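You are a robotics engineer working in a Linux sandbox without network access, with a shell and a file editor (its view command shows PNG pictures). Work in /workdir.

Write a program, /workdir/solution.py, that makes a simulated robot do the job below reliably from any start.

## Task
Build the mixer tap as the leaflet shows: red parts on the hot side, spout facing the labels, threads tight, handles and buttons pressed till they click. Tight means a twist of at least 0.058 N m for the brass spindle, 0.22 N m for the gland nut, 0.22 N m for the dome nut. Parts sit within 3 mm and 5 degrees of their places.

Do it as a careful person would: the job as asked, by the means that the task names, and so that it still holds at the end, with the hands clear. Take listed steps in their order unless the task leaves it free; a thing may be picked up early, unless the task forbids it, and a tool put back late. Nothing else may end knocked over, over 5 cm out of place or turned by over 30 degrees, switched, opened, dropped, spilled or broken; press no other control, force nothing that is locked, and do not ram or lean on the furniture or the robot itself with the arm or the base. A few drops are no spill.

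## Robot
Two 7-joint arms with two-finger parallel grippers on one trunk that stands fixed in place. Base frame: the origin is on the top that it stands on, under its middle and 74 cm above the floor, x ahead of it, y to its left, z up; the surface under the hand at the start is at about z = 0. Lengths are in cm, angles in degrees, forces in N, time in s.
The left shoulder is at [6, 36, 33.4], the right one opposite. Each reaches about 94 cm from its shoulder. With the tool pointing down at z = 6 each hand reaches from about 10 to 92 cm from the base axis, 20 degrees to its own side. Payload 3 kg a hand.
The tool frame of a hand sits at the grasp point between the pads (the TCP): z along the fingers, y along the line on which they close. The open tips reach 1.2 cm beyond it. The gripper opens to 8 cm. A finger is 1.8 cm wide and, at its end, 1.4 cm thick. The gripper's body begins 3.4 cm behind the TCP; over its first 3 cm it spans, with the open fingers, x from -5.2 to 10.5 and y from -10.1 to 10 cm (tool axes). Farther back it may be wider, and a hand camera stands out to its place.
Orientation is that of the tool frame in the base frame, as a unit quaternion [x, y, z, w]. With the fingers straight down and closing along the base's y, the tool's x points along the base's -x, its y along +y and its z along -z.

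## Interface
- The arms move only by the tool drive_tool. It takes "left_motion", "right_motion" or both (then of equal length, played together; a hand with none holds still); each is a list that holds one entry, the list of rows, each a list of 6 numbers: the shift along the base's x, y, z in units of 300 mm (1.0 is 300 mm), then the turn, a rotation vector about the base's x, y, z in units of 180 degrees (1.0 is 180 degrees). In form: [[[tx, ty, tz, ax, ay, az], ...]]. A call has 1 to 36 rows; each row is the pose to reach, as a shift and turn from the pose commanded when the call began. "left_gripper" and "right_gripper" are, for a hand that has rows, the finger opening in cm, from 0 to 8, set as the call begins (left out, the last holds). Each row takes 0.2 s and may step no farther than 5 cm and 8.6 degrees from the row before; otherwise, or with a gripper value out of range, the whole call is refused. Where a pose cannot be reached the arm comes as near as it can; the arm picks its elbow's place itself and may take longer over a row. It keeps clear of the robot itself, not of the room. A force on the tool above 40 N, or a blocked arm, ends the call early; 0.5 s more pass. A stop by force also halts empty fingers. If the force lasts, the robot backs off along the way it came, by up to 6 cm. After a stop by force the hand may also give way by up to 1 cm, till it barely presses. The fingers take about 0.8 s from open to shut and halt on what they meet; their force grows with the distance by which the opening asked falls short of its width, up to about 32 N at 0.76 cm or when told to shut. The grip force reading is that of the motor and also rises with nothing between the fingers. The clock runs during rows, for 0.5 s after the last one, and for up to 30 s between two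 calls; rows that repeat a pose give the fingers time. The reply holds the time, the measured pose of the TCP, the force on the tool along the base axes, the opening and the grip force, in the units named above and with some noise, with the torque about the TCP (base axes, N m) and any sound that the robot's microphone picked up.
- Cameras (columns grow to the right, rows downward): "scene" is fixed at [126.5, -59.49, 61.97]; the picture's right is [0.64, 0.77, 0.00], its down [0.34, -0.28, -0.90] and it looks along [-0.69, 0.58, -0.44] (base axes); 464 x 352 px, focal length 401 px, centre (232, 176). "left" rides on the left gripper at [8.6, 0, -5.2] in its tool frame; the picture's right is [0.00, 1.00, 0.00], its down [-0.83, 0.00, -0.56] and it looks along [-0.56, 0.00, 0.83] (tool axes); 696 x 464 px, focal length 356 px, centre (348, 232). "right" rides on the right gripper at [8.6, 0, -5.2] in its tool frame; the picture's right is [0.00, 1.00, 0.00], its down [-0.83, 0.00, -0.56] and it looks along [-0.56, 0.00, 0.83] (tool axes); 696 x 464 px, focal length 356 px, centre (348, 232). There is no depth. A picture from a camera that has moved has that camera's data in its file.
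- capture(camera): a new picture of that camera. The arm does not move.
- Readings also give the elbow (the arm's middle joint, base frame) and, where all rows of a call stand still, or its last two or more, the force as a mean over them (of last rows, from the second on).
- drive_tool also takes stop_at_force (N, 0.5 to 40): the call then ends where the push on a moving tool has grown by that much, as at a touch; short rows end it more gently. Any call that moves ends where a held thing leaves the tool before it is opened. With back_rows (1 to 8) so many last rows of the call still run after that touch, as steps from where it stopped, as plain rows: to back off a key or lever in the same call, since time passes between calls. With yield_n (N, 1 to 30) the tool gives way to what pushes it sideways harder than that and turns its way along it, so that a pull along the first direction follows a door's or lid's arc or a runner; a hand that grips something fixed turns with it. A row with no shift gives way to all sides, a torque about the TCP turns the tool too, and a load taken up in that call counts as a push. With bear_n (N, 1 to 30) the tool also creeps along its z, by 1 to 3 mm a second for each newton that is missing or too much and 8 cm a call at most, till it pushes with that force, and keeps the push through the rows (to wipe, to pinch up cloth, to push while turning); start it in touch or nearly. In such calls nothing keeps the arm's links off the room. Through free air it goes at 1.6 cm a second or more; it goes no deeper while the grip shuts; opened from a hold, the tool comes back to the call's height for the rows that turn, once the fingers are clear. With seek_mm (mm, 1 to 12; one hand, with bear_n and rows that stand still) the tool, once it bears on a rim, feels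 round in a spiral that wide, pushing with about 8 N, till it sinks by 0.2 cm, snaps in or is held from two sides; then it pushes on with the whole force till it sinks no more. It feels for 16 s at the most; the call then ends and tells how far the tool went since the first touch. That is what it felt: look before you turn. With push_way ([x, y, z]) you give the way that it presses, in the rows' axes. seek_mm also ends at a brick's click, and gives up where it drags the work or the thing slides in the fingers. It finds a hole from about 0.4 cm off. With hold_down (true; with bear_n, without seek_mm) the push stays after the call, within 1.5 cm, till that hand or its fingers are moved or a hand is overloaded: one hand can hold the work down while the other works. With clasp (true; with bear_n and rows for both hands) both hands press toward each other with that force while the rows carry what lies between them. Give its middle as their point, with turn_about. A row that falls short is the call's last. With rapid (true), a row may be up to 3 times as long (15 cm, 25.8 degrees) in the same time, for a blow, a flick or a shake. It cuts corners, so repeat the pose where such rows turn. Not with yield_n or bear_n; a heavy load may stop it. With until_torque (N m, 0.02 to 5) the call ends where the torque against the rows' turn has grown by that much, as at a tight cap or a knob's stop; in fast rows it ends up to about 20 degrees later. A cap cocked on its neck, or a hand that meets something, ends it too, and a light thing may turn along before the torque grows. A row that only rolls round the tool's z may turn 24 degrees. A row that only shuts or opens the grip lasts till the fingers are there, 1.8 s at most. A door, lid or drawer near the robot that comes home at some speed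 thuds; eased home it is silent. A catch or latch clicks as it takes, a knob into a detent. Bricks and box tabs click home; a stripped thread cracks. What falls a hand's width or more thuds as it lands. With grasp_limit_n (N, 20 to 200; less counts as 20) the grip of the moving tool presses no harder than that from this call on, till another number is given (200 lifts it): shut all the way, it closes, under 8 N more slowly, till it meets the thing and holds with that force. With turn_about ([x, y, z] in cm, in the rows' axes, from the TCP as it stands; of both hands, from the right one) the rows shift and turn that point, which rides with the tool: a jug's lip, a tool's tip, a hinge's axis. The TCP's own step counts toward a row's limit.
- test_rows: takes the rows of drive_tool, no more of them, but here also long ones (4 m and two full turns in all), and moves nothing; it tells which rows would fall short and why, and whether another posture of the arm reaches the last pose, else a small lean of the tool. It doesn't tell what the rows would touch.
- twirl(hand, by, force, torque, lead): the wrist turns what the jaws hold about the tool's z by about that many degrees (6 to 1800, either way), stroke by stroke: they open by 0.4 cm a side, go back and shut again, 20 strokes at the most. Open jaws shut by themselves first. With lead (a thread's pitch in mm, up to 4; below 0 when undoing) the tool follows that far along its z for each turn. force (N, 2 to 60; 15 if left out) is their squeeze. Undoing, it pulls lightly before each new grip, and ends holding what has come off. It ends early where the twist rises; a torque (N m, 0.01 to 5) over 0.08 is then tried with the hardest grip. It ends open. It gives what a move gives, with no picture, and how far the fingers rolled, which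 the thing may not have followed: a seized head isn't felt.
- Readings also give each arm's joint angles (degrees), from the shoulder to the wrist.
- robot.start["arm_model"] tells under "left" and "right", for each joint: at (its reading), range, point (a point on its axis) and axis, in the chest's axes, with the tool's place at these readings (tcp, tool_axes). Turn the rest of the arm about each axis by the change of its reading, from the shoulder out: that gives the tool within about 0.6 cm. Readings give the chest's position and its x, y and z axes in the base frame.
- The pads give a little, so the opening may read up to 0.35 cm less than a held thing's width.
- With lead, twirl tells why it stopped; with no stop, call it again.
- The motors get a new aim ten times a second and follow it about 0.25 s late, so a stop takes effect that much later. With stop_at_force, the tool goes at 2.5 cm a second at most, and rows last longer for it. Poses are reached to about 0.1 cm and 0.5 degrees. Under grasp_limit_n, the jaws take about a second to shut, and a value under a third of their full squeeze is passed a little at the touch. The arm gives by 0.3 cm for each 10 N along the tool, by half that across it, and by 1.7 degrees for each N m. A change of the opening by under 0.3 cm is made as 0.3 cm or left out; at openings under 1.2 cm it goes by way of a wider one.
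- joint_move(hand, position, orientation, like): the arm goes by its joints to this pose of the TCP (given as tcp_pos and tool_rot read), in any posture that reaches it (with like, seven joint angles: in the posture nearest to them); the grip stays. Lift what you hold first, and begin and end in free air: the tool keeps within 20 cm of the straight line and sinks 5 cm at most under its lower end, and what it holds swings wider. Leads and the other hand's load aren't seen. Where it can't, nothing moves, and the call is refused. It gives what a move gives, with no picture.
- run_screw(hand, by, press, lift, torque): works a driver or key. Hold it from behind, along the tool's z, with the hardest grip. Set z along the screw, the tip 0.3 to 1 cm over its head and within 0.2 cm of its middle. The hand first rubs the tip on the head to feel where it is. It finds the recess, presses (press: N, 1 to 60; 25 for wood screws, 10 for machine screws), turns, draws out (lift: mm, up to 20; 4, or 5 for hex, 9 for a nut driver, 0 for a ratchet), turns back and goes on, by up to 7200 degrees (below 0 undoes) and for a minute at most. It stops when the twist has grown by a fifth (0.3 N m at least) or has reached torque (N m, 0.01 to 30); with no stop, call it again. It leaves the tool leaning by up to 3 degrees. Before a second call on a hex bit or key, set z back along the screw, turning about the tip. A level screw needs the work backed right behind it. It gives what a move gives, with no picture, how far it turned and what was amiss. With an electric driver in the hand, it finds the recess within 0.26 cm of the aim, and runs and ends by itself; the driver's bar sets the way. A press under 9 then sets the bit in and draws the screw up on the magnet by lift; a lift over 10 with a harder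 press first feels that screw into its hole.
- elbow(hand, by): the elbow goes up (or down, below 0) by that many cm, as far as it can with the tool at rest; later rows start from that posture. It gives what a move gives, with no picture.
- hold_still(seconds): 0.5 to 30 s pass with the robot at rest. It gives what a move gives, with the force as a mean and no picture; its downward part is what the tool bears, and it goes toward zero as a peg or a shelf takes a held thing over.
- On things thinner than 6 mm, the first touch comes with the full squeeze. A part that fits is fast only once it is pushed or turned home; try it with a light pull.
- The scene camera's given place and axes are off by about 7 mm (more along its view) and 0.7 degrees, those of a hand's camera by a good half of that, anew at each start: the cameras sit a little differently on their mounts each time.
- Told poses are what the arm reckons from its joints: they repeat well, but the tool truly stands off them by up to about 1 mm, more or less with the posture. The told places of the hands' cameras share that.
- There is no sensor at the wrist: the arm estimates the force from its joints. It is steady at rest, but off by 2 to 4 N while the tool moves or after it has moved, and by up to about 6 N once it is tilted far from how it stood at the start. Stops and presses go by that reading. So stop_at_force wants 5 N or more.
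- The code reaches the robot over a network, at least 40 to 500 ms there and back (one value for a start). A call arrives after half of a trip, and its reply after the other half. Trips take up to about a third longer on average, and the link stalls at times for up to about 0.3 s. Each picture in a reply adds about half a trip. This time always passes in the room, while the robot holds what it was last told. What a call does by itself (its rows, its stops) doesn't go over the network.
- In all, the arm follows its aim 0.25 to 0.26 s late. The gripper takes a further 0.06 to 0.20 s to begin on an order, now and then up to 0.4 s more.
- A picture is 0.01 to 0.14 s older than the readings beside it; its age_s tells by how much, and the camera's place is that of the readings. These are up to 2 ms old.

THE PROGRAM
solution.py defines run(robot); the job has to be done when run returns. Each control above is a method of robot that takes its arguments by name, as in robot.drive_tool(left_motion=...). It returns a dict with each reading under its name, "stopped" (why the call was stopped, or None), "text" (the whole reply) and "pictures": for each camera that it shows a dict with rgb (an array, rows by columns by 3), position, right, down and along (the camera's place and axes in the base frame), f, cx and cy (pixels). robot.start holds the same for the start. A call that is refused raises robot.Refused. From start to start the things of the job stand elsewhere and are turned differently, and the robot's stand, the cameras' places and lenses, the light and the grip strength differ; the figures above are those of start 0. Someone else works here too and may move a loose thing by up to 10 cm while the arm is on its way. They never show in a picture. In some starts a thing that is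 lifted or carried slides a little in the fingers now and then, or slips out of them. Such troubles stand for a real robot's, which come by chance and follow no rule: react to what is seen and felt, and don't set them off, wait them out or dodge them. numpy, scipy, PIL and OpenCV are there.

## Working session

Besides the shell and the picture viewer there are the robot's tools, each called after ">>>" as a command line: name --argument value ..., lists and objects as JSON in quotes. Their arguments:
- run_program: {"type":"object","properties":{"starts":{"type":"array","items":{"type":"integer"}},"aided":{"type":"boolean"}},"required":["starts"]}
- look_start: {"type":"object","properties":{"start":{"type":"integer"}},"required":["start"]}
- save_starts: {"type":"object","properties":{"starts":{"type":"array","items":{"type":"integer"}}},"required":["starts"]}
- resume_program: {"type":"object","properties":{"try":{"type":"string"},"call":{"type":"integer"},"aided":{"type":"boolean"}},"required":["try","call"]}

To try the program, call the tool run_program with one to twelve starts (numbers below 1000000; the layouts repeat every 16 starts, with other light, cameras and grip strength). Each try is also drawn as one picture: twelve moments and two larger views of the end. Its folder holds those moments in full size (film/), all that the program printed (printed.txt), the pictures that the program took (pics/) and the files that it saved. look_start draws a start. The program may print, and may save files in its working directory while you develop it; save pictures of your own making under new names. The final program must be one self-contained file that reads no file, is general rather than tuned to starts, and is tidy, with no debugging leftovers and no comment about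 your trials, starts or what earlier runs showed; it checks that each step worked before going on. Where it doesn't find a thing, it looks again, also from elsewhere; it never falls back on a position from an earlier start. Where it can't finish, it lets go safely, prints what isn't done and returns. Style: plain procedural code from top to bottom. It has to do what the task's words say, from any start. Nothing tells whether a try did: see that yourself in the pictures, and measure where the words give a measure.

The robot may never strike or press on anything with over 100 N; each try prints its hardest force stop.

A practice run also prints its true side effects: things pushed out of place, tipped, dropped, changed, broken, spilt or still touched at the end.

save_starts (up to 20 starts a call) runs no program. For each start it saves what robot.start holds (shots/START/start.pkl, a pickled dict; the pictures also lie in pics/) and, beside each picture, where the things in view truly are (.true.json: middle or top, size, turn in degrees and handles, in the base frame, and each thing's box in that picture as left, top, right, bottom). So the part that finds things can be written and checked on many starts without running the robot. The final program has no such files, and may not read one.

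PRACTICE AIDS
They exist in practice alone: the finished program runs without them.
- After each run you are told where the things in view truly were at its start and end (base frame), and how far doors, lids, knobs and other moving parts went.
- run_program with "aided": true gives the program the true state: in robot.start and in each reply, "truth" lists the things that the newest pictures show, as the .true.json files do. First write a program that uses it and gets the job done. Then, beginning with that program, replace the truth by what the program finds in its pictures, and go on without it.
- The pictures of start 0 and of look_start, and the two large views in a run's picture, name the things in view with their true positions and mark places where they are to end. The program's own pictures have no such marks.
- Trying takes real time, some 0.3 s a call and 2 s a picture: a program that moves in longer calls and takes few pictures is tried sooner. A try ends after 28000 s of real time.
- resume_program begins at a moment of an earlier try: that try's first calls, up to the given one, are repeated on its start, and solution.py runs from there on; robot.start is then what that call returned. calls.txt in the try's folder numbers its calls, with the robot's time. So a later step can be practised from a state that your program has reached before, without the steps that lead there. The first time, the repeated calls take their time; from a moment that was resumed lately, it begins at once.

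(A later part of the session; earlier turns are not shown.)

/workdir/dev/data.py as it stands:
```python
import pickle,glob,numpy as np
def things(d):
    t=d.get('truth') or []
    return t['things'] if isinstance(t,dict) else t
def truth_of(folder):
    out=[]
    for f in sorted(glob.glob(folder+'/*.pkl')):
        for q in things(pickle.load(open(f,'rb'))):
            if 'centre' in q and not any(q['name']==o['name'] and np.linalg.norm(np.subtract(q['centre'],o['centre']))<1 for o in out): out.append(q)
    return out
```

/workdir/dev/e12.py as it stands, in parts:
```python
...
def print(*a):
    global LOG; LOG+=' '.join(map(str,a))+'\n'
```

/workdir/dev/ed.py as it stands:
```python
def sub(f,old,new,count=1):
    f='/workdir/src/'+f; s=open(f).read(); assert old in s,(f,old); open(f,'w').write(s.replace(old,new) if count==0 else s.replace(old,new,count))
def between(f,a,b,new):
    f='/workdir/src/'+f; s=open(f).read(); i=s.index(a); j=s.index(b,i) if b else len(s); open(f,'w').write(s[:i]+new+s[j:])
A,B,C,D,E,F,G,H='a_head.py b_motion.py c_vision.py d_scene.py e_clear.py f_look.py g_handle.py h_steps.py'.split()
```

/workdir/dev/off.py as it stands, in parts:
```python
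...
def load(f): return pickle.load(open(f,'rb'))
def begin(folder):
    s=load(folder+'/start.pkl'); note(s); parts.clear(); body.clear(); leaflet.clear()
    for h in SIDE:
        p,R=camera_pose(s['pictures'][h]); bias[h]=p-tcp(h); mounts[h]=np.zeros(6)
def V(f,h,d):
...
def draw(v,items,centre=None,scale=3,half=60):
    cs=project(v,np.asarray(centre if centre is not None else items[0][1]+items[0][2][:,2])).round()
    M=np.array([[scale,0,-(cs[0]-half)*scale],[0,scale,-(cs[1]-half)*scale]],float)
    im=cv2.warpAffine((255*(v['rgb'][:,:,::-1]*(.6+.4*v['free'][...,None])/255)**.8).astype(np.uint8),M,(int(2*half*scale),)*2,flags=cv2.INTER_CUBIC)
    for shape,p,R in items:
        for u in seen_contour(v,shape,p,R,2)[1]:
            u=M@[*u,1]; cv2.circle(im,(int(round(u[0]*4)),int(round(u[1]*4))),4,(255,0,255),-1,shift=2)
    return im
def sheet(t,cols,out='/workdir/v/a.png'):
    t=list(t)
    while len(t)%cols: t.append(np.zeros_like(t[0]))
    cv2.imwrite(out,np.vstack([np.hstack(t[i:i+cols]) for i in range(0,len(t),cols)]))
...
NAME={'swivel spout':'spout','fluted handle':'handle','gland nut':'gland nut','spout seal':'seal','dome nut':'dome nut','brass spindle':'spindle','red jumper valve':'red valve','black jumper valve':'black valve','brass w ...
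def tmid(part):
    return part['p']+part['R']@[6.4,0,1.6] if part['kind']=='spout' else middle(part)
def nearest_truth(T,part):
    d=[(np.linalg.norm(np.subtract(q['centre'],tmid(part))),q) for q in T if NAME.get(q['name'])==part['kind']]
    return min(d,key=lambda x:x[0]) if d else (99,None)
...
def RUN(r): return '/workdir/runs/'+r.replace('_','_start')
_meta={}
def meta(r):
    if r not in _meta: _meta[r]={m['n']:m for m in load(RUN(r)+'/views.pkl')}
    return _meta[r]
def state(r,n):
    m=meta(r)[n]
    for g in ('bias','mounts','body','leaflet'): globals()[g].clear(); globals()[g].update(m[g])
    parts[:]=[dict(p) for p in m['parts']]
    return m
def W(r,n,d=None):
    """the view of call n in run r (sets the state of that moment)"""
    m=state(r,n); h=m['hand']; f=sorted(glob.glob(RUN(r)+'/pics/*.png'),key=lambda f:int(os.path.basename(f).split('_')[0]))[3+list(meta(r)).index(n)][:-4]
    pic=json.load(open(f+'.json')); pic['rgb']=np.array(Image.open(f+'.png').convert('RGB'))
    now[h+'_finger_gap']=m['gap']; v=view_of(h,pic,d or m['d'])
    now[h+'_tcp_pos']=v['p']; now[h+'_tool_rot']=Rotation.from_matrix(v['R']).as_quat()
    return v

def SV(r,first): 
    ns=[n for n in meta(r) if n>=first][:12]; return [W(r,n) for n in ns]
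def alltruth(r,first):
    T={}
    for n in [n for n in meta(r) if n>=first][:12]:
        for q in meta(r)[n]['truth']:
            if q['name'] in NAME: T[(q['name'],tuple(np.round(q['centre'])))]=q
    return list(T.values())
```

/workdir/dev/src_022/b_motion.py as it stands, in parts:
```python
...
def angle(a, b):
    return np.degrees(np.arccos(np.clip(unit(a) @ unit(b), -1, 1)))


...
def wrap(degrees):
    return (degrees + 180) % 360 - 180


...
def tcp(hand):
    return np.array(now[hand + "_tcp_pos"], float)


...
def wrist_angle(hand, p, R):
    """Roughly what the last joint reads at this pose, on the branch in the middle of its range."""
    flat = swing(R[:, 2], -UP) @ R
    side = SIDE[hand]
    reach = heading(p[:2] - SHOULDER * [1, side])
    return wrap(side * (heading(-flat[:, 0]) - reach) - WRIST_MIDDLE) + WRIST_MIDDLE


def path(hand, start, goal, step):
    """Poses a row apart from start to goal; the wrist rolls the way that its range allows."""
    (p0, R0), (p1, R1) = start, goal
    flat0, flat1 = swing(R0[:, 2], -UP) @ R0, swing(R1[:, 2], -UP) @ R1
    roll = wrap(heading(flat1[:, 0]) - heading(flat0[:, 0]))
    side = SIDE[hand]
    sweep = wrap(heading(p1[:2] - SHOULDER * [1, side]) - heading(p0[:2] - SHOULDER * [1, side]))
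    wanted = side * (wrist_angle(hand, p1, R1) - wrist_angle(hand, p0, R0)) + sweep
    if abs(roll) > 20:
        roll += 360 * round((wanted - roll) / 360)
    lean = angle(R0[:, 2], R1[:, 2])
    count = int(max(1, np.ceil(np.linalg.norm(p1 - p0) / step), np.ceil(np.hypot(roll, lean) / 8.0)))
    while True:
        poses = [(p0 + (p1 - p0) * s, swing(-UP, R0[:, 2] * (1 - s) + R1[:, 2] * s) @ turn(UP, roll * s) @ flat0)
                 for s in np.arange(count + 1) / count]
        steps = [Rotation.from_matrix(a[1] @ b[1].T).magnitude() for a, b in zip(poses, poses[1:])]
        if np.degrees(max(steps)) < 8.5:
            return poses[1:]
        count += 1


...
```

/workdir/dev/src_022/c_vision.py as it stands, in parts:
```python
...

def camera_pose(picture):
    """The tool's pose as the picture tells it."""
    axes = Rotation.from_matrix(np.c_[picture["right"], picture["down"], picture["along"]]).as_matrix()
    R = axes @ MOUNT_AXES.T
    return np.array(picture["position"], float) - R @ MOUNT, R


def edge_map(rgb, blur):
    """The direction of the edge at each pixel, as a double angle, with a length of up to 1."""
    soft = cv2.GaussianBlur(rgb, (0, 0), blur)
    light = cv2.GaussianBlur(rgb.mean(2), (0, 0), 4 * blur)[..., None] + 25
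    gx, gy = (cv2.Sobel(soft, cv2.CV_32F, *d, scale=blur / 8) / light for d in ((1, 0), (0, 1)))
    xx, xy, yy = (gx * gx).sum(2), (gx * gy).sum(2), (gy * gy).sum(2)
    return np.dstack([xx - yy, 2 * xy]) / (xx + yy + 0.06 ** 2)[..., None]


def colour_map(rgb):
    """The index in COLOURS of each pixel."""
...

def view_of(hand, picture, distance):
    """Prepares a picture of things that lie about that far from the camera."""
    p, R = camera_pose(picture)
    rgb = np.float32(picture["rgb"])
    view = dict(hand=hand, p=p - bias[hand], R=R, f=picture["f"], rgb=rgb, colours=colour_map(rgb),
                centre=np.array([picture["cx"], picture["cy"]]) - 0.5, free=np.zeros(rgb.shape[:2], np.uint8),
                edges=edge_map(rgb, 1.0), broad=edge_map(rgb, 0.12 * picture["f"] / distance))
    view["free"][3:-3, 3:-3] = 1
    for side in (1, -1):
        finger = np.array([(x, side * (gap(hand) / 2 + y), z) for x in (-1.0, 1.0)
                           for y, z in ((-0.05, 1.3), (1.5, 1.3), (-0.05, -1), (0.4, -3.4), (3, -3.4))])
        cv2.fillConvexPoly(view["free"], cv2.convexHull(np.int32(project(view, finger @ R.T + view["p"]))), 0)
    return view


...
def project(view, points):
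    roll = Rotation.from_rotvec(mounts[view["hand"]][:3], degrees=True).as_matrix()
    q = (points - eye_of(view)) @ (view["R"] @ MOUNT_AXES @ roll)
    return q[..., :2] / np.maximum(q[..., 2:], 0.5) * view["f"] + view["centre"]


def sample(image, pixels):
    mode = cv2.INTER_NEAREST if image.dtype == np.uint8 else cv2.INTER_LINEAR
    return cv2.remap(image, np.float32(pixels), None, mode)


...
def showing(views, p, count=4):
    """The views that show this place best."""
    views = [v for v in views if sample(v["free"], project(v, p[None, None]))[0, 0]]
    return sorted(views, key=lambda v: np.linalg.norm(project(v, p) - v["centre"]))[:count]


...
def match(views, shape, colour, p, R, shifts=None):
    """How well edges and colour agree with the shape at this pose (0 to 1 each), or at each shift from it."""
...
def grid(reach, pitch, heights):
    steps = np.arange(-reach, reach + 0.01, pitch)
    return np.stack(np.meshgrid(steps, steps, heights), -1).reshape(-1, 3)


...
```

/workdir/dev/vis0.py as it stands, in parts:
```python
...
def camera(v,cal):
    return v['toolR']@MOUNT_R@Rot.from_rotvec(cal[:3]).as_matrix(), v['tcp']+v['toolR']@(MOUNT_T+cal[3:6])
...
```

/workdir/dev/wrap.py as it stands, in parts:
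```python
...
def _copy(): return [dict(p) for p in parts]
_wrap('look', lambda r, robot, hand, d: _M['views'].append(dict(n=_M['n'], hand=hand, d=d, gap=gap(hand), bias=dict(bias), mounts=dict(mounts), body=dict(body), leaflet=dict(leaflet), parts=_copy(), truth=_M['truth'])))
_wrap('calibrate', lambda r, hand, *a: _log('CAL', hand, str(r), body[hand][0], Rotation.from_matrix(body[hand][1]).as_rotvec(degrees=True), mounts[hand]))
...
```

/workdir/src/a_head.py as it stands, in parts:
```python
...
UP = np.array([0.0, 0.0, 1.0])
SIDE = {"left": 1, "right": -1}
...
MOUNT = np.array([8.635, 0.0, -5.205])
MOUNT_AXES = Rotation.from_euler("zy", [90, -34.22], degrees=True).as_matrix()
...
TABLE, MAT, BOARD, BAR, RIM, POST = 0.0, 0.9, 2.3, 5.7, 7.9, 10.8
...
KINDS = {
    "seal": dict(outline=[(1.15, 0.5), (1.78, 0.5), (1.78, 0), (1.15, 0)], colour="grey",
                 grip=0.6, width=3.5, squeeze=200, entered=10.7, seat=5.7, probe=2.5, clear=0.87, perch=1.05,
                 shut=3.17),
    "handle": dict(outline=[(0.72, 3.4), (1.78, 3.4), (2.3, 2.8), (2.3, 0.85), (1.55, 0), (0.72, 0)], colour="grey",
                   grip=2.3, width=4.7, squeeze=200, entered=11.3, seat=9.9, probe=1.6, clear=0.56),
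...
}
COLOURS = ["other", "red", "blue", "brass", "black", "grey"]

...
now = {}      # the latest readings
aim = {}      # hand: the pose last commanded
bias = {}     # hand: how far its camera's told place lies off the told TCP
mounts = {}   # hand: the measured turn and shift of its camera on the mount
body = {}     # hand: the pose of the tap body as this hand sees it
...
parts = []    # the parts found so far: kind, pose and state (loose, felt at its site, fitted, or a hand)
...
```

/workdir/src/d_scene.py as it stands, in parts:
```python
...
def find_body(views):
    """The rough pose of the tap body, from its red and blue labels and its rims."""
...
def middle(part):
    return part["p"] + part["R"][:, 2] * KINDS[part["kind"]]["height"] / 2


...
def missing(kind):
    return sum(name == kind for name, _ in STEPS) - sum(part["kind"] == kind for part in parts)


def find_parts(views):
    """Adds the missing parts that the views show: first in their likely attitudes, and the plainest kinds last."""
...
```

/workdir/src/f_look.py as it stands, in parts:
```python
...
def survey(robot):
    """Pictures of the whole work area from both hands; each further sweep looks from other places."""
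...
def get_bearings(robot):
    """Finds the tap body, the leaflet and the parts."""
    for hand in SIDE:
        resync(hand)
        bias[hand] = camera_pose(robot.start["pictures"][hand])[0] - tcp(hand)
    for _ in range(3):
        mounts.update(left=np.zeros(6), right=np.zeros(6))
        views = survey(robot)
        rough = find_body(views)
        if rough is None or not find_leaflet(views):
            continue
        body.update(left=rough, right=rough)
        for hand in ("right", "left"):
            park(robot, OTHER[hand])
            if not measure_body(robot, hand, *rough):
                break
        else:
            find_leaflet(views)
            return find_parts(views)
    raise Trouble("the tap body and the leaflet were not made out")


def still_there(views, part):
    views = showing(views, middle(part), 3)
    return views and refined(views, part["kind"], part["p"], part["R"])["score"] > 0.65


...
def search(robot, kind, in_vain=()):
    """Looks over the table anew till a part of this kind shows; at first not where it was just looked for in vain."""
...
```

>>> run_program --starts '[49,52,53,55,50]' --aided true

```text
start 49: the program ran to its end; ended at 62 s after 60 calls; force stops 1, the hardest at 40 N; side effects: mx board is still touched; picture: runs/025_start49/film.png
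truly, at the start (base frame, cm): red jumper valve middle [70.3, 5.9, 2.5], turned 110.0 degrees; brass washer middle [67.0, -28.5, 2.2], turned 90.0 degrees; cone packing middle [59.5, -35.0, 2.3], turned 90.0 degrees; black jumper valve middle [70.9, -25.2, 2.5], turned -85.0 degrees; brass washer middle [67.0, 26.5, 2.2], turned 90.0 degrees; cone packing middle [59.5, 33.0, 2.3], turned 90.0 degrees; spout seal middle [67.0, -35.0, 2.2], turned 90.0 degrees; swivel spout middle [69.1, -5.9, 2.9], turned 3.0 degrees; brass spindle middle [40.9, -35.7, 1.7], turned 24.0 degrees; gland nut middle [54.5, -30.4, 2.0], turned 84.0 degrees; fluted handle middle [47.2, -37.7, 2.6], turned -100.0 degrees; red index button middle [63.9, 13.4, 1.7], turned -96.0 degrees; brass spindle middle [42.6, 17.2, 1.7], turned -174.0 degrees; gland nut middle [48.8, 24.7, 2.0], turned 10.0 degrees; fluted handle middle [35.3, 29.0, 1.7], turned 38.0 degrees; blue index button middle [48.7, -28.4, 1.7], turned -151.0 degrees
truly, at the end (base frame, cm): red jumper valve middle [70.2, 5.9, 2.5], turned 110.0 degrees; brass washer middle [66.8, -28.5, 2.2], turned 90.0 degrees; cone packing middle [59.3, -35.0, 2.3], turned 90.0 degrees; black jumper valve middle [70.8, -25.2, 2.5], turned -85.0 degrees; brass washer middle [66.9, 26.5, 2.2], turned 90.0 degrees; cone packing middle [59.5, 33.0, 2.3], turned 90.0 degrees; spout seal middle [65.8, -34.6, 2.0], turned 66.0 degrees; swivel spout middle [69.1, -6.0, 2.9], turned 3.0 degrees; brass spindle middle [40.7, -35.6, 1.7], turned 23.0 degrees; gland nut middle [54.3, -30.4, 2.0], turned 84.0 degrees; fluted handle middle [47.0, -37.7, 2.6], turned -100.0 degrees; red index button middle [63.8, 13.4, 1.7], turned -96.0 degrees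; brass spindle middle [42.5, 17.2, 1.7], turned -174.0 degrees; gland nut middle [48.8, 24.7, 2.0], turned 10.0 degrees; fluted handle middle [35.3, 29.0, 1.7], turned 38.0 degrees; blue index button middle [48.6, -28.4, 1.7], turned -151.0 degrees

start 52: the program ran to its end; ended at 35 s after 33 calls; force stops 0; side effects: mx spindle hot on the floor; picture: runs/025_start52/film.png
truly, at the start (base frame, cm): red jumper valve middle [45.2, 8.8, 2.5], turned -135.0 degrees; brass washer middle [67.0, -38.5, 2.2], turned 90.0 degrees; cone packing middle [59.5, -45.0, 2.3], turned 90.0 degrees; black jumper valve middle [63.1, -39.8, 2.5], turned -85.0 degrees; brass washer middle [67.0, 16.5, 2.2], turned 90.0 degrees; cone packing middle [59.5, 23.0, 2.3], turned 90.0 degrees; spout seal middle [67.0, -45.0, 2.2], turned 90.0 degrees; swivel spout middle [69.4, -21.6, 2.4], turned -120.0 degrees; brass spindle middle [72.0, -36.4, 1.3], turned 91.0 degrees; gland nut middle [63.8, -32.0, 2.0], turned -30.0 degrees; fluted handle middle [53.6, -42.9, 2.6], turned -96.0 degrees; red index button middle [40.6, 5.8, 1.7], turned -154.0 degrees; brass spindle middle [62.6, 7.4, 1.7], turned 115.0 degrees; gland nut middle [69.8, 1.0, 2.0], turned -10.0 degrees; fluted handle middle [47.1, 24.4, 2.6], turned 46.0 degrees; blue index button middle [44.5, -48.9, 1.7], turned 120.0 degrees
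truly, at the end (base frame, cm): red jumper valve middle [45.2, 8.8, 2.5], turned -135.0 degrees; brass washer middle [62.0, -37.7, 1.0], turned 104.0 degrees; cone packing middle [59.2, -45.1, 2.3], turned 80.0 degrees; black jumper valve middle [62.1, -40.8, 2.5], turned -84.0 degrees; brass washer middle [64.6, 17.7, 1.0], turned 34.0 degrees; cone packing middle [59.4, 22.8, 2.3], turned 93.0 degrees; spout seal middle [64.5, -45.3, 2.0], turned -122.0 degrees; swivel spout middle [68.7, -23.3, 2.4], turned -110.0 degrees; brass spindle middle [131.0, -31.5, -73.2], turned -133.0 degrees; gland nut middle [63.2, -33.3, 2.0], turned -30.0 degrees; fluted handle middle [52.7, -43.6, 2.6], turned -93.0 degrees; red index button middle [40.5, 6.0, 1.7], turned -152.0 degrees; brass spindle middle [62.5, 7.1, 1.7], turned 114.0 degrees; gland nut middle [70.0, -0.7, 2.0], turned -10.0 degrees; fluted handle middle [47.1, 24.5, 2.6], turned 45.0 degrees; blue index button middle [42.9, -52.9, 0.8], turned -133.0 degrees

start 53: the program ran to its end; ended at 25 s after 20 calls; force stops 0; side effects: none; picture: runs/025_start53/film.png
truly, at the start (base frame, cm): red jumper valve middle [46.2, 15.0, 2.5], turned -55.0 degrees; brass washer middle [67.0, -33.5, 2.2], turned 90.0 degrees; cone packing middle [59.5, -40.0, 2.3], turned 90.0 degrees; black jumper valve middle [52.2, -29.5, 2.5], turned 135.0 degrees; brass washer middle [67.0, 21.5, 2.2], turned 90.0 degrees; cone packing middle [59.5, 28.0, 2.3], turned 90.0 degrees; spout seal middle [67.0, -40.0, 2.2], turned 90.0 degrees; swivel spout middle [69.3, -9.5, 2.5], turned 60.0 degrees; brass spindle middle [42.0, -30.5, 1.7], turned -154.0 degrees; gland nut middle [57.8, -31.6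, 2.0], turned 57.0 degrees; fluted handle middle [42.0, -43.6, 2.6], turned 138.0 degrees; red index button middle [60.7, 21.5, 1.7], turned 175.0 degrees; brass spindle middle [70.9, 20.3, 1.7], turned 161.0 degrees; gland nut middle [53.5, 21.1, 2.0], turned -54.0 degrees; fluted handle middle [45.2, 28.1, 2.6], turned 153.0 degrees; blue index button middle [53.3, -42.6, 1.7], turned -7.0 degrees
truly, at the end (base frame, cm): red jumper valve middle [46.3, 14.6, 2.5], turned -55.0 degrees; brass washer middle [66.9, -33.4, 2.2], turned 87.0 degrees; cone packing middle [59.3, -40.0, 2.3], turned 86.0 degrees; brass washer middle [66.7, 21.5, 2.2], turned 88.0 degrees; cone packing middle [59.3, 27.9, 2.3], turned 90.0 degrees; spout seal middle [64.1, -42.4, 1.2], turned -98.0 degrees; swivel spout middle [69.3, -9.9, 2.5], turned 64.0 degrees; gland nut middle [57.3, -32.3, 2.0], turned 56.0 degrees; fluted handle middle [41.5, -45.3, 2.2], turned 140.0 degrees; red index button middle [61.0, 20.8, 1.7], turned 169.0 degrees; brass spindle middle [75.9, 19.8, 0.8], turned -153.0 degrees; gland nut middle [53.7, 20.6, 2.0], turned -55.0 degrees; fluted handle middle [45.4, 27.7, 2.6], turned 152.0 degrees; dome nut middle [65.0, 31.2, 1.9], turned 67.0 degrees; tap board middle [55.3, -6.1, 1.6], turned 90.0 degrees; mixer body middle [50.3, -6.1, 5.9], turned 90.0 degrees

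start 55: the program ran to its end; ended at 84 s after 83 calls; force stops 0; side effects: none; picture: runs/025_start55/film.png
truly, at the start (base frame, cm): brass washer middle [67.0, -33.5, 2.2], turned 90.0 degrees; cone packing middle [59.5, -40.0, 2.3], turned 90.0 degrees; black jumper valve middle [71.4, -27.7, 2.5], turned 154.0 degrees; brass washer middle [67.0, 21.5, 2.2], turned 90.0 degrees; cone packing middle [59.5, 28.0, 2.3], turned 90.0 degrees; spout seal middle [67.0, -40.0, 2.2], turned 90.0 degrees; swivel spout middle [67.3, -10.6, 2.4], turned -110.0 degrees; brass spindle middle [40.8, -33.5, 1.7], turned -82.0 degrees; gland nut middle [60.7, -30.0, 2.0], turned 34.0 degrees; fluted handle middle [49.5, -35.2, 2.6], turned 5.0 degrees; red index button middle [64.5, 10.1, 1.7], turned 93.0 degrees; gland nut middle [70.2, 9.0, 2.0], turned 125.0 degrees; fluted handle middle [42.6, 28.3, 2.6], turned 34.0 degrees; blue index button middle [45.2, -42.7, 1.7], turned 157.0 degrees; dome nut middle [54.5, 23.5, 1.9], turned 153.0 degrees; mixer body middle [50.5, -6.0, 5.9], turned 90.0 degrees
truly, at the end (base frame, cm): brass washer middle [66.8, -33.6, 2.2], turned 90.0 degrees; cone packing middle [59.3, -40.0, 2.3], turned 90.0 degrees; black jumper valve middle [71.3, -27.8, 2.5], turned 154.0 degrees; brass washer middle [67.0, 21.4, 2.2], turned 90.0 degrees; cone packing middle [59.5, 28.0, 2.3], turned 90.0 degrees; spout seal middle [68.1, -38.7, 2.0], turned 139.0 degrees; swivel spout middle [67.2, -10.6, 2.4], turned -110.0 degrees; gland nut middle [60.5, -30.1, 2.0], turned 34.0 degrees; red index button middle [64.4, 10.1, 1.7], turned 93.0 degrees; gland nut middle [70.1, 8.9, 2.0], turned 125.0 degrees;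 fluted handle middle [42.6, 28.3, 2.6], turned 33.0 degrees; blue index button middle [45.0, -42.7, 1.7], turned 157.0 degrees; dome nut middle [54.5, 23.5, 1.9], turned 153.0 degrees; tap board middle [55.4, -6.0, 1.6], turned 90.0 degrees; mixer body middle [50.4, -6.0, 5.9], turned 90.0 degrees; clip-on peg middle [43.0, -43.6, -29.5], turned 0.0 degrees

start 50: the program ran to its end; ended at 20 s after 14 calls; force stops 0; side effects: none; picture: runs/025_start50/film.png
truly, at the start (base frame, cm): red jumper valve middle [40.6, 15.4, 2.5], turned -17.0 degrees; brass washer middle [67.0, -33.5, 2.2], turned 90.0 degrees; cone packing middle [59.5, -40.0, 2.3], turned 90.0 degrees; black jumper valve middle [58.4, -35.6, 2.5], turned 86.0 degrees; brass washer middle [67.0, 21.5, 2.2], turned 90.0 degrees; cone packing middle [59.5, 28.0, 2.3], turned 90.0 degrees; spout seal middle [67.0, -40.0, 2.2], turned 90.0 degrees; swivel spout middle [60.7, -13.9, 2.9], turned -167.0 degrees; brass spindle middle [53.1, -38.1, 1.7], turned -156.0 degrees; gland nut middle [49.0, -29.3, 2.0], turned -33.0 degrees; fluted handle middle [42.3, -38.0, 2.6], turned -135.0 degrees; brass spindle middle [59.1, 7.6, 1.7], turned -113.0 degrees; gland nut middle [53.8, 12.9, 2.0], turned 98.0 degrees; fluted handle middle [42.0, 24.2, 2.6], turned 125.0 degrees; blue index button middle [56.6, -27.7, 1.7], turned -166.0 degrees; dome nut middle [50.0, 25.6, 1.9], turned 62.0 degrees
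truly, at the end (base frame, cm): red jumper valve middle [40.5, 15.5, 2.5], turned -17.0 degrees; brass washer middle [66.9, -33.3, 2.2], turned 90.0 degrees; cone packing middle [59.4, -39.8, 2.3], turned 90.0 degrees; black jumper valve middle [58.4, -35.4, 2.5], turned 86.0 degrees; brass washer middle [66.9, 21.6, 2.2], turned 90.0 degrees; cone packing middle [59.4, 28.1, 2.3], turned 90.0 degrees; spout seal middle [67.0, -40.8, 2.1], turned 78.0 degrees; swivel spout middle [60.6, -13.8, 2.9], turned -167.0 degrees; fluted handle middle [42.3, -37.9, 2.6], turned -135.0 degrees; brass spindle middle [59.1, 7.7, 1.7], turned -113.0 degrees; gland nut middle [53.8, 13.0, 2.0], turned 98.0 degrees; fluted handle middle [41.9, 24.3, 2.6], turned 125.0 degrees; blue index button middle [56.6, -27.6, 1.7], turned -166.0 degrees; dome nut middle [49.9, 25.7, 1.9], turned 62.0 degrees; tap board middle [55.5, -5.9, 1.6], turned 90.0 degrees; mixer body middle [50.4, -5.9, 5.9], turned 90.0 degrees
```

```bash
cd /workdir; for f in runs/025_start*/log.txt; do s=$(echo $f | sed 's/.*start//; s/.log.*//'); sed "s/\$/ @$s/" $f; done > /tmp/all.txt; grep "^A" /tmp/all.txt | python -c "
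import sys,re,collections
d=collections.defaultdict(list)
for l in sys.stdin:
    k,v=l.split(':'); m=re.search(r'g0 (\S+) gap (\S+)/\S+ below (\S+) tilt (\S+) stops (\d+) .*@(\d+)',v); d[k].append('%s:%s|%s%s%s'%(m[6],m[2],m[3],'t'+m[4] if int(m[4])>5 else '','s'+m[5] if m[5]!='0' else ''))
for k in sorted(d): print(k[2:],' '.join(d[k]))
"; grep "^O" /tmp/all.txt | awk '{printf "%s ", $5}'; echo; grep -v "^[AO]" /tmp/all.txt
```

```text
z 2.35 lim 20 step 0.4 49:1.87|0.46
z 2.35 lim 20 step 2.0 49:1.87|0.96s1 55:1.85|1.01t14
z 2.35 lim 200 step 0.4 49:2.84|-0.68t37s3 52:0.00|2.25t153s3
z 2.55 lim 20 step 0.4 52:1.77|1.15 55:1.87|0.86
z 2.55 lim 20 step 2.0 53:1.84|1.34 55:1.85|1.16
z 2.55 lim 200 step 0.4 52:2.85|0.19s3 55:1.68|1.10t15s2
z 2.75 lim 20 step 0.4 49:1.84|1.20 55:1.85|1.07
z 2.75 lim 20 step 2.0 55:1.85|1.24
z 2.75 lim 200 step 0.4 49:2.84|0.38s2 50:1.68|0.82s1 53:0.00|3.40s2 55:1.70|0.52s1
0.91 0.85 0.86 1.02 0.36 0.74 0.95 0.56 0.96 0.94 0.88 0.95 0.95 0.94 0.95 0.83 
off the stand [ 65.8,-34.6,  2. ] @49
off the stand [ 67. ,-40.8,  2.1] @50
off the stand [ 64.5,-45.3,  2. ] @52
off the stand [ 64.1,-42.4,  1.2] @53
off the stand [ 68.1,-38.7,  2. ] @55
```

```bash
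cd /workdir && python - <<'EOF'
import glob,re
for f in sorted(glob.glob('runs/0*_start*/log.txt')):
    if not re.search(r'0(17|18|19|20|23)_',f): continue
    L=open(f).read().split('\n'); kind=None; t0=None
    for i,l in enumerate(L):
        m=re.match(r'  LOCATE #\d+ \w+ ([a-z ]+) \[',l)
        if m: kind=m.group(1)
        m=re.match(r'    #(\d+) t(\d+) drive \w grasp_limit_n=\d+ \w+_gripper=0.0',l)
        if m: t0=int(m.group(2)); n0=int(m.group(1))
        if 'left the tool' in l and kind!='seal':
            m=re.match(r'    #(\d+) t(\d+) drive (\w) ([^\[]*)(\[[^\]]*\]).*gap (\S+).*in row (\d+)',l)
            if m and not any('DROP' in x for x in L[i-2:i+3]): print(f.split('/')[1],kind,'#'+m[1],'calls since grip',int(m[1])-n0,'dt',int(m[2])-t0,m[4],re.sub(' ','',m[5]),'gap',m[6],'row',m[7], 'thud' in l)
EOF
cat > dev/wb.py <<'EOF'
from off import *
fs=sorted(glob.glob('/workdir/shots/*/start.pkl'))
rows=[]
def med(pic):
    pts=np.stack(np.meshgrid(np.arange(58,70,.5),np.arange(-38,26,.5),[MAT]),-1).reshape(-1,3)
    q=(pts-pic['position'])@np.c_[pic['right'],pic['down'],pic['along']]; u=q[:,:2]/q[:,2:]*pic['f']+[pic['cx'],pic['cy']]
    ok=(u>0).all(1)&(u<[695,463]).all(1); c=pic['rgb'][u[ok,1].astype(int),u[ok,0].astype(int)].astype(float)+1
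    return ok.sum(),np.median(c/c[:,1:2],0)[[0,2]],np.median(c[:,1])
for f in fs:
    s=load(f); print(f.split('/')[-2],*['%s %s %4d %s %3d |'%(h[0],np.round(s[h+'_tcp_pos']),*med(s['pictures'][h])) for h in SIDE])
for d in sorted(glob.glob('/workdir/runs/023_start*')):
    out=[]
    for h in SIDE:
        pic=json.load(open(d+'/pics/000_%s.json'%h)); pic['rgb']=np.array(Image.open(d+'/pics/000_%s.png'%h).convert('RGB')); out.append('%s %4d %s %3d |'%(h[0],*med(pic)))
    print(d[-2:],*out)
EOF
cd dev; python wb.py | sed 's/  */ /g'
```

```text
020_start2 packing #243 calls since grip 4 dt 13   [52.16,-12.68,19.15] gap 0.00 row 20 False
020_start4 spindle #98 calls since grip 2 dt 6   [59.69,-9.45,22.64] gap 0.00 row 18 False
020_start4 gland nut #310 calls since grip 2 dt 3   [63.76,-32.06,14.81] gap 0.00 row 3 False
023_start51 washer #328 calls since grip 0 dt 0 grasp_limit_n=20 left_gripper=0.0  [60.77,15.15,2.33] gap 0.00 row 1 False
023_start55 washer #331 calls since grip 0 dt 0 grasp_limit_n=20 right_gripper=0.0  [64.32,-30.92,2.44] gap 0.00 row 1 False
023_start55 washer #353 calls since grip 0 dt 0 grasp_limit_n=20 right_gripper=0.0  [64.33,-31.32,2.4] gap 0.46 row 1 False
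023_start55 washer #448 calls since grip 0 dt 0 grasp_limit_n=20 right_gripper=0.0  [64.27,-31.49,2.39] gap 0.00 row 1 False
023_start56 spindle #97 calls since grip 2 dt 3   [48.25,-18.22,13.53] gap 0.00 row 6 False
023_start56 packing #320 calls since grip 5 dt 13   [59.74,-22.94,10.53] gap 0.00 row 1 True
023_start56 red button #584 calls since grip 2 dt 4   [56.48,21.98,10.71] gap 0.00 row 7 True
023_start58 gland nut #462 calls since grip 2 dt 4   [53.45,-28.04,15.19] gap 0.15 row 4 False
023_start60 black valve #109 calls since grip 2 dt 4   [63.19,-31.87,15.72] gap 0.00 row 4 False
023_start60 washer #398 calls since grip 0 dt 0 grasp_limit_n=20 left_gripper=0.0  [59.81,14.18,2.33] gap 0.00 row 1 False
0 l [62. 13. 29.] 2195 [0.86 0.86] 181 | r [ 43. -29. 27.] 2434 [0.87 0.84] 174 |
1 l [66. 18. 36.] 2062 [0.8 0.95] 196 | r [ 52. -39. 33.] 1955 [0.81 0.89] 142 |
10 l [56. 6. 31.] 2740 [0.86 0.85] 182 | r [ 44. -40. 34.] 2121 [0.79 0.88] 169 |
11 l [63. 1. 37.] 2991 [0.84 0.89] 149 | r [ 47. -48. 28.] 1452 [0.81 0.89] 153 |
12 l [55. 60. 26.] 47 [0.89 0.82] 143 | r [ 48. -48. 31.] 1553 [0.85 0.84] 169 |
13 l [55. -3. 29.] 3060 [0.82 0.86] 147 | r [ 40. -49. 37.] 1936 [0.84 0.85] 160 |
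14 l [65. 4. 30.] 2578 [0.84 0.91] 179 | r [ 43. -40. 36.] 2250 [0.79 0.95] 167 |
15 l [66. 2. 32.] 2733 [0.76 0.96] 148 | r [ 47. -43. 32.] 1845 [0.77 0.94] 176 |
2 l [64. 12. 35.] 2411 [0.85 0.89] 195 | r [ 55. -37. 28.] 1795 [0.83 0.85] 182 |
3 l [55. 8. 32.] 2725 [0.84 0.88] 154 | r [ 50. -45. 26.] 1440 [0.86 0.85] 216 |
4 l [57. 6. 35.] 2895 [0.85 0.82] 160 | r [ 41. -34. 32.] 2413 [0.86 0.8 ] 149 |
5 l [59. 4. 29.] 2673 [0.9 0.81] 163 | r [ 57. -38. 29.] 1713 [0.82 0.83] 140 |
6 l [55. 8. 27.] 2510 [0.88 0.82] 158 | r [ 44. -40. 34.] 2126 [0.86 0.81] 168 |
7 l [54. 3. 33.] 2994 [0.79 0.86] 175 | r [ 51. -45. 32.] 1666 [0.81 0.88] 181 |
8 l [57. 13. 32.] 2446 [0.82 0.88] 142 | r [ 45. -41. 29.] 1879 [0.82 0.86] 127 |
9 l [55. 8. 33.] 2741 [0.84 0.89] 129 | r [ 39. -36. 34.] 2471 [0.81 0.9 ] 176 |
49 l 2950 [0.82 0.87] 149 | r 1823 [0.81 0.86] 165 |
50 l 2882 [0.76 0.92] 168 | r 1521 [0.76 0.91] 172 |
51 l 2861 [0.78 0.9 ] 168 | r 1938 [0.82 0.86] 190 |
52 l 3072 [0.81 0.92] 196 | r 1715 [0.78 0.94] 186 |
53 l 2746 [0.79 0.92] 146 | r 1973 [0.83 0.87] 162 |
54 l 2787 [0.81 0.86] 201 | r 2152 [0.79 0.83] 168 |
55 l 2965 [0.81 0.93] 183 | r 2446 [0.75 0.94] 189 |
56 l 2635 [0.81 0.89] 193 | r 2137 [0.82 0.87] 150 |
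57 l 2616 [0.82 0.89] 181 | r 1524 [0.8 0.89] 163 |
58 l 3072 [0.79 0.89] 179 | r 1634 [0.79 0.86] 124 |
60 l 2723 [0.86 0.78] 165 | r 1714 [0.87 0.78] 182 |
61 l 3072 [0.82 0.92] 193 | r 1444 [1.06 0.78] 167 |
```

```bash
cd /workdir && cp -r src dev/src_023 && python - <<'EOF'
exec(open('dev/ed.py').read())
# --- camera pose from the readings, colour balance
sub(A,'''bias = {}     # hand: how far its camera's told place lies off the told TCP
''','''tints = {}    # hand: the gains that take the colour cast out of its pictures
''')
sub(A,'''COLOURS = [''','''MAT_COLOUR = np.array([0.82, 1.0, 0.88])
COLOURS = [''')
between(C,'def camera_pose','def edge_map','')
between(C,'def view_of','    view["free"][3:-3','''def paint(view):
    """Sets the view's balanced colours; a channel that the camera has clipped counts as the brightest."""
    rgb = np.float32(view["raw"] * tints[view["hand"]])
    rgb = np.where(view["raw"] > 250, rgb.max(2, keepdims=True), rgb)
    view.update(rgb=rgb, colours=colour_map(rgb))


def balance(views):
    """Measures a camera's colour cast on the strip of mat before the tap, and takes it out."""
    seen = []
    for view in views:
        pixels = project(view, grid(6, 0.5, [MAT]) * [1, 5, 1] + [64, -6, 0])[None]
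        seen.append(sample(view["raw"], pixels)[sample(view["free"], pixels) > 0] + 1)
    seen = np.vstack(seen)
    tints[views[0]["hand"]] = MAT_COLOUR / np.median(seen / seen[:, 1:2], 0)
    for view in views:
        paint(view)


def view_of(hand, picture, distance):
    """Prepares a picture of things that lie about that far from the camera."""
    axes = Rotation.from_matrix(np.c_[picture["right"], picture["down"], picture["along"]]).as_matrix()
    R, rgb = axes @ MOUNT_AXES.T, np.float32(picture["rgb"])
    view = dict(hand=hand, p=tcp(hand), R=R, f=picture["f"], raw=rgb,
                centre=np.array([picture["cx"], picture["cy"]]) - 0.5, free=np.zeros(rgb.shape[:2], np.uint8),
                edges=edge_map(rgb, 1.0), broad=edge_map(rgb, 0.12 * picture["f"] / distance))
    paint(view)
''')
sub(F,'''        bias[hand] = camera_pose(robot.start["pictures"][hand])[0] - tcp(hand)
''','''        tints[hand] = np.ones(3)
''')
sub(F,'''        views = survey(robot)
        rough = find_body(views)
''','''        views = survey(robot)
        for hand in SIDE:
            balance([view for view in views if view["hand"] == hand])
        rough = find_body(views)
''')
# --- wrist branch from the reading
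sub(B,'''    wanted = side * (wrist_angle(hand, p1, R1) - wrist_angle(hand, p0, R0)) + sweep
''','''    reading = now[hand + "_joint angles"][6]
    wanted = side * (wrist_angle(hand, p1, R1) - reading - wrap(wrist_angle(hand, p0, R0) - reading)) + sweep
''')
EOF
python - <<'EOF'
s=open('/workdir/dev/off.py').read()
s=s.replace("""        p,R=camera_pose(s['pictures'][h]); bias[h]=p-tcp(h); mounts[h]=np.zeros(6)""","""        tints[h]=np.ones(3); mounts[h]=np.zeros(6)""")
s=s.replace("""    for g in ('bias','mounts','body','leaflet'):""","""    for g in ('mounts','body','leaflet'):""")
s=s.replace("""    now[h+'_finger_gap']=m['gap']; v=view_of(h,pic,d or m['d'])
    now[h+'_tcp_pos']=v['p']; now[h+'_tool_rot']=Rotation.from_matrix(v['R']).as_quat()
""","""    now[h+'_finger_gap']=m['gap']
    R=Rotation.from_matrix(np.c_[pic['right'],pic['down'],pic['along']]).as_matrix()@MOUNT_AXES.T
    now[h+'_tcp_pos']=m['tcp'] if 'tcp' in m else np.array(pic['position'])-R@MOUNT-m['bias'][h]
    now[h+'_tool_rot']=Rotation.from_matrix(R).as_quat()
    for k in SIDE: now.setdefault(k+'_joint angles',[0]*7)
    if r not in _tints:
        _tints[r]=dict(left=np.ones(3),right=np.ones(3)); first=SV(r,0)
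        if 'NOWB' not in os.environ:
            for k in SIDE: balance([v for v in first if v['hand']==k])
        _tints[r]=dict(tints); return W(r,n,d)
    tints.update(_tints[r]); v=view_of(h,pic,d or m['d'])
""")
s=s.replace("_meta={}","_meta={}; _tints={}")
open('/workdir/dev/off.py','w').write(s)
s=open('/workdir/dev/wrap.py').read()
s=s.replace("bias=dict(bias),","tcp=tcp(hand),")
open('/workdir/dev/wrap.py','w').write(s)
EOF
cat dev/t13.py dev/t11.py dev/P.sh; for s in 50 52 53 55 51; do python dev/L.py 023_$s | grep -E -A3 "DROP.*(valve|packing)" | cut -c1-120 | head -8; done
```

```text
"""t13.py runs: survey offline; draws wrong finds and missed parts"""
exec(open('dev/off.py').read())
tiles=[]
for r in sys.argv[1:]:
    S=SV(r,1); n=[n for n in meta(r) if meta(r)[n]['parts']][0]; state(r,n); parts.clear(); T=alltruth(r,1); t0=time.time()
    find_parts(S)
    bad=[p for p in parts if nearest_truth(T,p)[0]>1.5]
    print(r,'%.0fs'%(time.time()-t0),'low',' '.join('%s:%.2f'%(p['kind'][:5],p['score']) for p in parts if p['score']<.85 and not any(p is b for b in bad)),'MISSING',[k for k in KINDS if missing(k)])
    for v in S: v['free'][3:-3,3:-3]=1
    for p in bad:
        print('   FALSE',p['kind'],p['p'],'tilt %.0f sc %.2f'%(angle(p['R'][:,2],UP),p['score']))
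        tiles+=[draw(v,[(KINDS[p['kind']]['shape'],p['p'],p['R'])],half=50) for v in showing(S,middle(p),2)]
    for q in T:
        if not any(NAME[q['name']]==p['kind'] and np.linalg.norm(tmid(p)-q['centre'])<1.5 for p in parts):
            print('   MISSED',q['name'],q['centre'],q['tilt'],q['yaw'])
            tiles+=[draw(v,[],np.array(q['centre']),half=50) for v in showing(S,np.array(q['centre']),2)]
if tiles: sheet(tiles,6,'/workdir/v/%s.png'%os.environ.get('O','a'))
"""t11.py runs: redo the close-up readings offline"""
import re
exec(open('dev/v1.py').read().split("if __name__")[0])
def samples(r):
    for l in open(RUN(r)+'/log.txt'):
        m=re.match(r'  LOCATE #(\d+) \w+ ([a-z ]+) \[',l)
        if m: yield int(m.group(1)),m.group(2)
def tilt_err(part,q):
    t=angle(part['R'][:,2],UP); tt=q['tilt']
    return min(abs(t-tt),abs(180-t-tt)) if part['kind'] in('spindle','washer','seal') else abs(t-tt)
if __name__=='__main__' and 't11' in sys.argv[0]:
  only=os.environ.get('K',''); E={}; lim=float(os.environ.get('LIM',.2)); t0=time.time(); N=0
  for r in sys.argv[1:]:
    for n,kind in samples(r):
        if only not in kind: continue
        Vs=closeups(r,n); part=target(r,n,kind); x=best_reading(Vs,part); N+=1
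        if not x: print(r,n,kind,'none'); continue
        dist,q=nearest_truth(meta(r)[n]['truth'],x)
        if q is None or np.linalg.norm(np.subtract(q['centre'],tmid(part)))>2.5: print(r,n,kind,'absent sc %.2f'%x['score']); continue
        d=np.subtract(q['centre'],tmid(x)); d[2]-=0.8*(kind=='spout')
        if np.abs(d).max()>lim or tilt_err(x,q)>4 or x['score']<.72 or (only and 'V' in os.environ): print(r,n,kind,'d',d,'tilt %.0f hd %.0f'%(angle(x['R'][:,2],UP),heading(x['R'][:,2])),q['tilt'],'sc %.2f'%x['score'],'at',q['centre'])
        else: E.setdefault(kind.split()[-1] if 'nut' not in kind else kind,[]).append([*d,x['score']])
  for k,v in E.items(): v=np.array(v); print('%-10s n%d'%(k,len(v)),'mean',v.mean(0),'sd',v.std(0),'min sc %.2f'%v[:,3].min())
  print('time each %.1f'%((time.time()-t0)/N))
#!/bin/bash
# P.sh script args... : runs the script on two halves of the args in parallel
s=$1; shift; n=$(( ($#+1)/2 )); rm -f v/a.png v/b.png
O=a python $s "${@:1:$n}" > /tmp/a.txt 2>&1 & O=b python $s "${@:$((n+1))}" > /tmp/b.txt 2>&1; wait; cat /tmp/a.txt /tmp/b.txt
python -c "
import cv2,numpy as np
t=[x for x in (cv2.imread('v/a.png'),cv2.imread('v/b.png')) if x is not None]
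if t: cv2.imwrite('v/a.png',np.vstack(t))" 2>/dev/null
DROP #59 red valve [43.48,5.89,15.86]
!! TROUBLE fit_part the red valve slipped in the fingers
SCORES sea1.00 han1.04 han1.03 gla1.02 gla0.96 spo1.05 dom0.98 spi0.79 spi0.77 was1.19 was1.14 pac0.99 pac0.97 bla1.10 r
LOCATE #84 True red valve [42.25,10.04,0.9] tilt 0 hd 154 sc 0.95 T-m [0.05,-0.04,-0.0] tilt 0
--
DROP #110 black valve [50.54,4.19,15.84]
!! TROUBLE fit_part the black valve is not at its site
SCORES sea1.00 han1.04 han1.03 gla1.02 gla0.96 spo1.05 dom0.98 spi0.79 spi0.77 was1.19 was1.14 pac0.99 pac0.97 red1.15 b
DROP #59 red valve [49.3,-14.45,15.85]
!! TROUBLE fit_part the red valve slipped in the fingers
SCORES sea1.00 han1.07 han0.92 gla0.96 gla0.79 spo1.00 dom0.82 spi0.84 was1.09 was0.92 pac1.04 pac1.02 bla0.99 red1.16 b
LOCATE #84 True red valve [40.15,1.23,1.92] tilt 102 hd -49 sc 0.87 T-m [-0.07,0.05,0.01] tilt 105
--
DROP #118 black valve [54.68,-13.68,15.81]
!! TROUBLE fit_part the black valve slipped in the fingers
SCORES sea1.00 han1.07 han0.92 gla0.96 gla0.79 spo1.00 dom0.82 spi0.84 was1.09 was0.92 pac1.04 pac1.02 red1.16 blu1.20 s
DROP #79 black valve [50.77,-2.58,15.82]
!! TROUBLE fit_part the black valve slipped in the fingers
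SCORES sea0.99 han1.08 han1.05 gla1.01 gla0.90 spo0.91 dom0.80 spi1.05 spi0.85 was1.13 was1.10 pac1.04 pac1.03 red1.13 b
SCORES sea0.99 han1.08 han1.05 gla1.01 gla0.90 spo0.91 dom0.80 spi1.05 spi0.85 was1.13 was1.10 pac1.04 pac1.03 red1.13 b
--
DROP #240 packing [56.2,-31.13,15.02]
!! TROUBLE fit_part the packing slipped in the fingers
LOCATE #246 True packing [59.49,28.0,1.9] tilt 0 hd 153 sc 0.99 T-m [0.01,0.0,0.0] tilt 0
DROP #79 black valve [58.01,-7.43,12.49]
!! TROUBLE fit_part the black valve slipped in the fingers
SCORES sea0.97 han1.01 gla1.04 gla0.92 spo0.96 dom1.03 spi0.92 spi0.91 was1.03 was1.03 pac1.04 pac1.04 red1.12 blu1.09 h
LOCATE #104 True black valve [59.63,-9.98,0.9] tilt 0 hd 175 sc 0.97 T-m [0.07,-0.02,-0.0] tilt 0
--
DROP #544 packing [58.35,-36.93,15.1]
!! TROUBLE fit_part the packing slipped in the fingers
LOCATE #550 True packing [59.45,28.04,1.9] tilt 0 hd -126 sc 0.93 T-m [0.05,-0.04,0.0] tilt 0
DROP #59 red valve [46.56,0.56,15.82]
!! TROUBLE fit_part the red valve slipped in the fingers
SCORES sea1.00 han0.97 han0.96 gla1.00 gla0.96 spo0.90 spi0.92 spi0.92 was1.09 was1.07 pac1.06 pac1.05 bla0.93 red1.16 b
SCORES sea1.00 han0.97 han0.96 gla1.00 gla0.96 spo0.90 spi0.92 spi0.92 was1.09 was1.07 pac1.06 pac1.05 bla0.93 red1.16 b
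--
DROP #373 packing [50.53,-16.04,14.1]
!! TROUBLE fit_part the packing is not at its site
LOCATE #387 True packing [59.47,28.0,1.8] tilt 0 hd 10 sc 0.95 T-m [0.03,0.0,0.1] tilt 0
```

```bash
cd /workdir && cat > dev/t14.py <<'EOF'
"""t14.py runs: the first sweeps of the later searches offline; draws wrong finds and missed parts"""
exec(open('dev/off.py').read())
tiles=[]
for a in sys.argv[1:]:
    r=a.split(':')[0]; M=meta(r); ns=[n for n in M if M[n]['d']==29][12::12]; done={}
    if ':' in a: ns=[int(x) for x in a.split(':')[1:]]
    for n in ns:
        state(r,n); want=tuple(k for k in KINDS if missing(k))
        done[want]=done.get(want,0)+1
        if done[want]>int(os.environ.get('N',1)) and ':' not in a: continue
        S=SV(r,n); T=alltruth(r,n); t0=time.time()
        parts[:] = [part for part in parts if part["state"] != "loose" or still_there(S, part)]
        old=list(parts); find_parts(S); new=[p for p in parts if not any(p is o for o in old)]
        print(r,n,'%.0fs'%(time.time()-t0),*['%s %.2f t%.0f%s |'%(p['kind'],p['score'],angle(p['R'][:,2],UP),' FALSE %s'%p['p'] if nearest_truth(T,p)[0]>1.5 else '') for p in new])
        for v in S: v['free'][3:-3,3:-3]=1
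        for p in new:
            if nearest_truth(T,p)[0]>1.5: tiles+=[draw(v,[(KINDS[p['kind']]['shape'],p['p'],p['R'])],half=40) for v in showing(S,middle(p),2)]
        for q in T:
            if not any(NAME[q['name']]==p['kind'] and np.linalg.norm(tmid(p)-q['centre'])<1.5 for p in parts):
                print('   MISSED',q['name'],q['centre'],q['tilt'],q['yaw'])
                tiles+=[draw(v,[],np.array(q['centre']),half=40) for v in showing(S,np.array(q['centre']),2)]
if tiles: sheet(tiles,6,'/workdir/v/%s.png'%os.environ.get('O','a'))
EOF
time OMP_NUM_THREADS=1 dev/P.sh dev/t14.py 023_50 023_51 023_52 023_53 020_2 023_54 023_55 023_56 023_58 023_60 020_4
```

```text
023_50 63 1s red valve 0.94 t0 |
023_50 122 7s
   MISSED black jumper valve [51.8, -1.7, 6.5] 0 85.0
023_50 361 10s seal 1.01 t0 | gland nut 0.92 t0 | washer 1.17 t0 |
   MISSED black jumper valve [51.7, -1.7, 6.5] 0 85.0
023_50 521 10s red button 0.92 t0 |
   MISSED black jumper valve [51.7, -1.7, 6.5] 0 85.0
023_51 63 10s
   MISSED red jumper valve [36.3, 6.3, 0.7] 105 -83.0
023_51 201 6s spindle 0.96 t96 |
023_51 302 1s washer 1.26 t0 |
023_51 406 3s packing 0.83 t180 |
023_52 63 8s red valve 0.78 t108 |
023_52 122 9s
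   MISSED black jumper valve [56.9, -21.9, 1.5] 105 -42.0
023_52 369 109s seal 0.97 t0 | dome nut 0.79 t0 | packing 0.96 t0 | black valve 0.78 t105 | spindle 0.64 t95 |
023_52 411 10s seal 1.02 t0 |
   MISSED black jumper valve [56.9, -21.9, 1.6] 105 -42.0
023_53 83 7s
   MISSED black jumper valve [61.1, -9.2, 1.6] 105 -83.0
023_53 312 12s seal 1.05 t0 | packing 0.82 t0 |
   MISSED black jumper valve [61.2, -9.2, 1.6] 105 -83.0
023_53 353 10s seal 1.03 t0 |
   MISSED black jumper valve [61.2, -9.2, 1.6] 105 -83.0
020_2 77 1s black valve 1.08 t0 |
020_2 266 8s packing 0.66 t23 |
023_54 147 7s spindle 0.88 t96 |
023_54 378 4s spout 0.94 t5 |
023_54 649 1s handle 0.87 t0 |
023_54 743 1s blue button 1.05 t0 |
023_55 83 1s black valve 0.98 t0 |
023_55 247 1s washer 1.07 t0 |
023_55 570 10s
   MISSED cone packing [58.9, -36.8, 1.8] 110 -122.0
023_55 710 11s seal 0.90 t0 |
   MISSED cone packing [58.9, -36.8, 1.8] 110 -122.0
023_55 897 13s handle 1.02 t0 | red button 0.94 t0 |
   MISSED cone packing [58.9, -37.0, 1.8] 110 -128.0
023_56 135 7s spindle 0.90 t96 |
023_56 282 7s packing 0.65 t0 |
023_56 513 2s dome nut 0.78 t0 FALSE [ 66.9  -40.03   0.9 ] | red button 1.01 t0 |
   MISSED dome nut [58.6, 11.5, 2.6] 27 143.0
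023_58 154 7s spindle 0.92 t96 |
023_58 328 1s packing 0.76 t0 |
023_58 473 2s gland nut 0.94 t0 |
023_58 622 11s dome nut 0.77 t92 FALSE [52.93 -8.77  7.03] |
   MISSED dome nut [51.0, -0.4, 5.9] 0 -42.0
023_58 735 9s red button 0.70 t0 |
023_60 63 2s red valve 1.10 t0 |
023_60 112 1s black valve 1.14 t0 |
023_60 229 7s spindle 0.79 t96 |
023_60 361 1s washer 1.26 t0 |
023_60 723 1s dome nut 0.96 t0 |
020_4 134 8s spindle 0.96 t96 |
020_4 339 1s gland nut 0.94 t0 |
real	4m25.358s
user	6m35.155s
sys	0m2.667s
```

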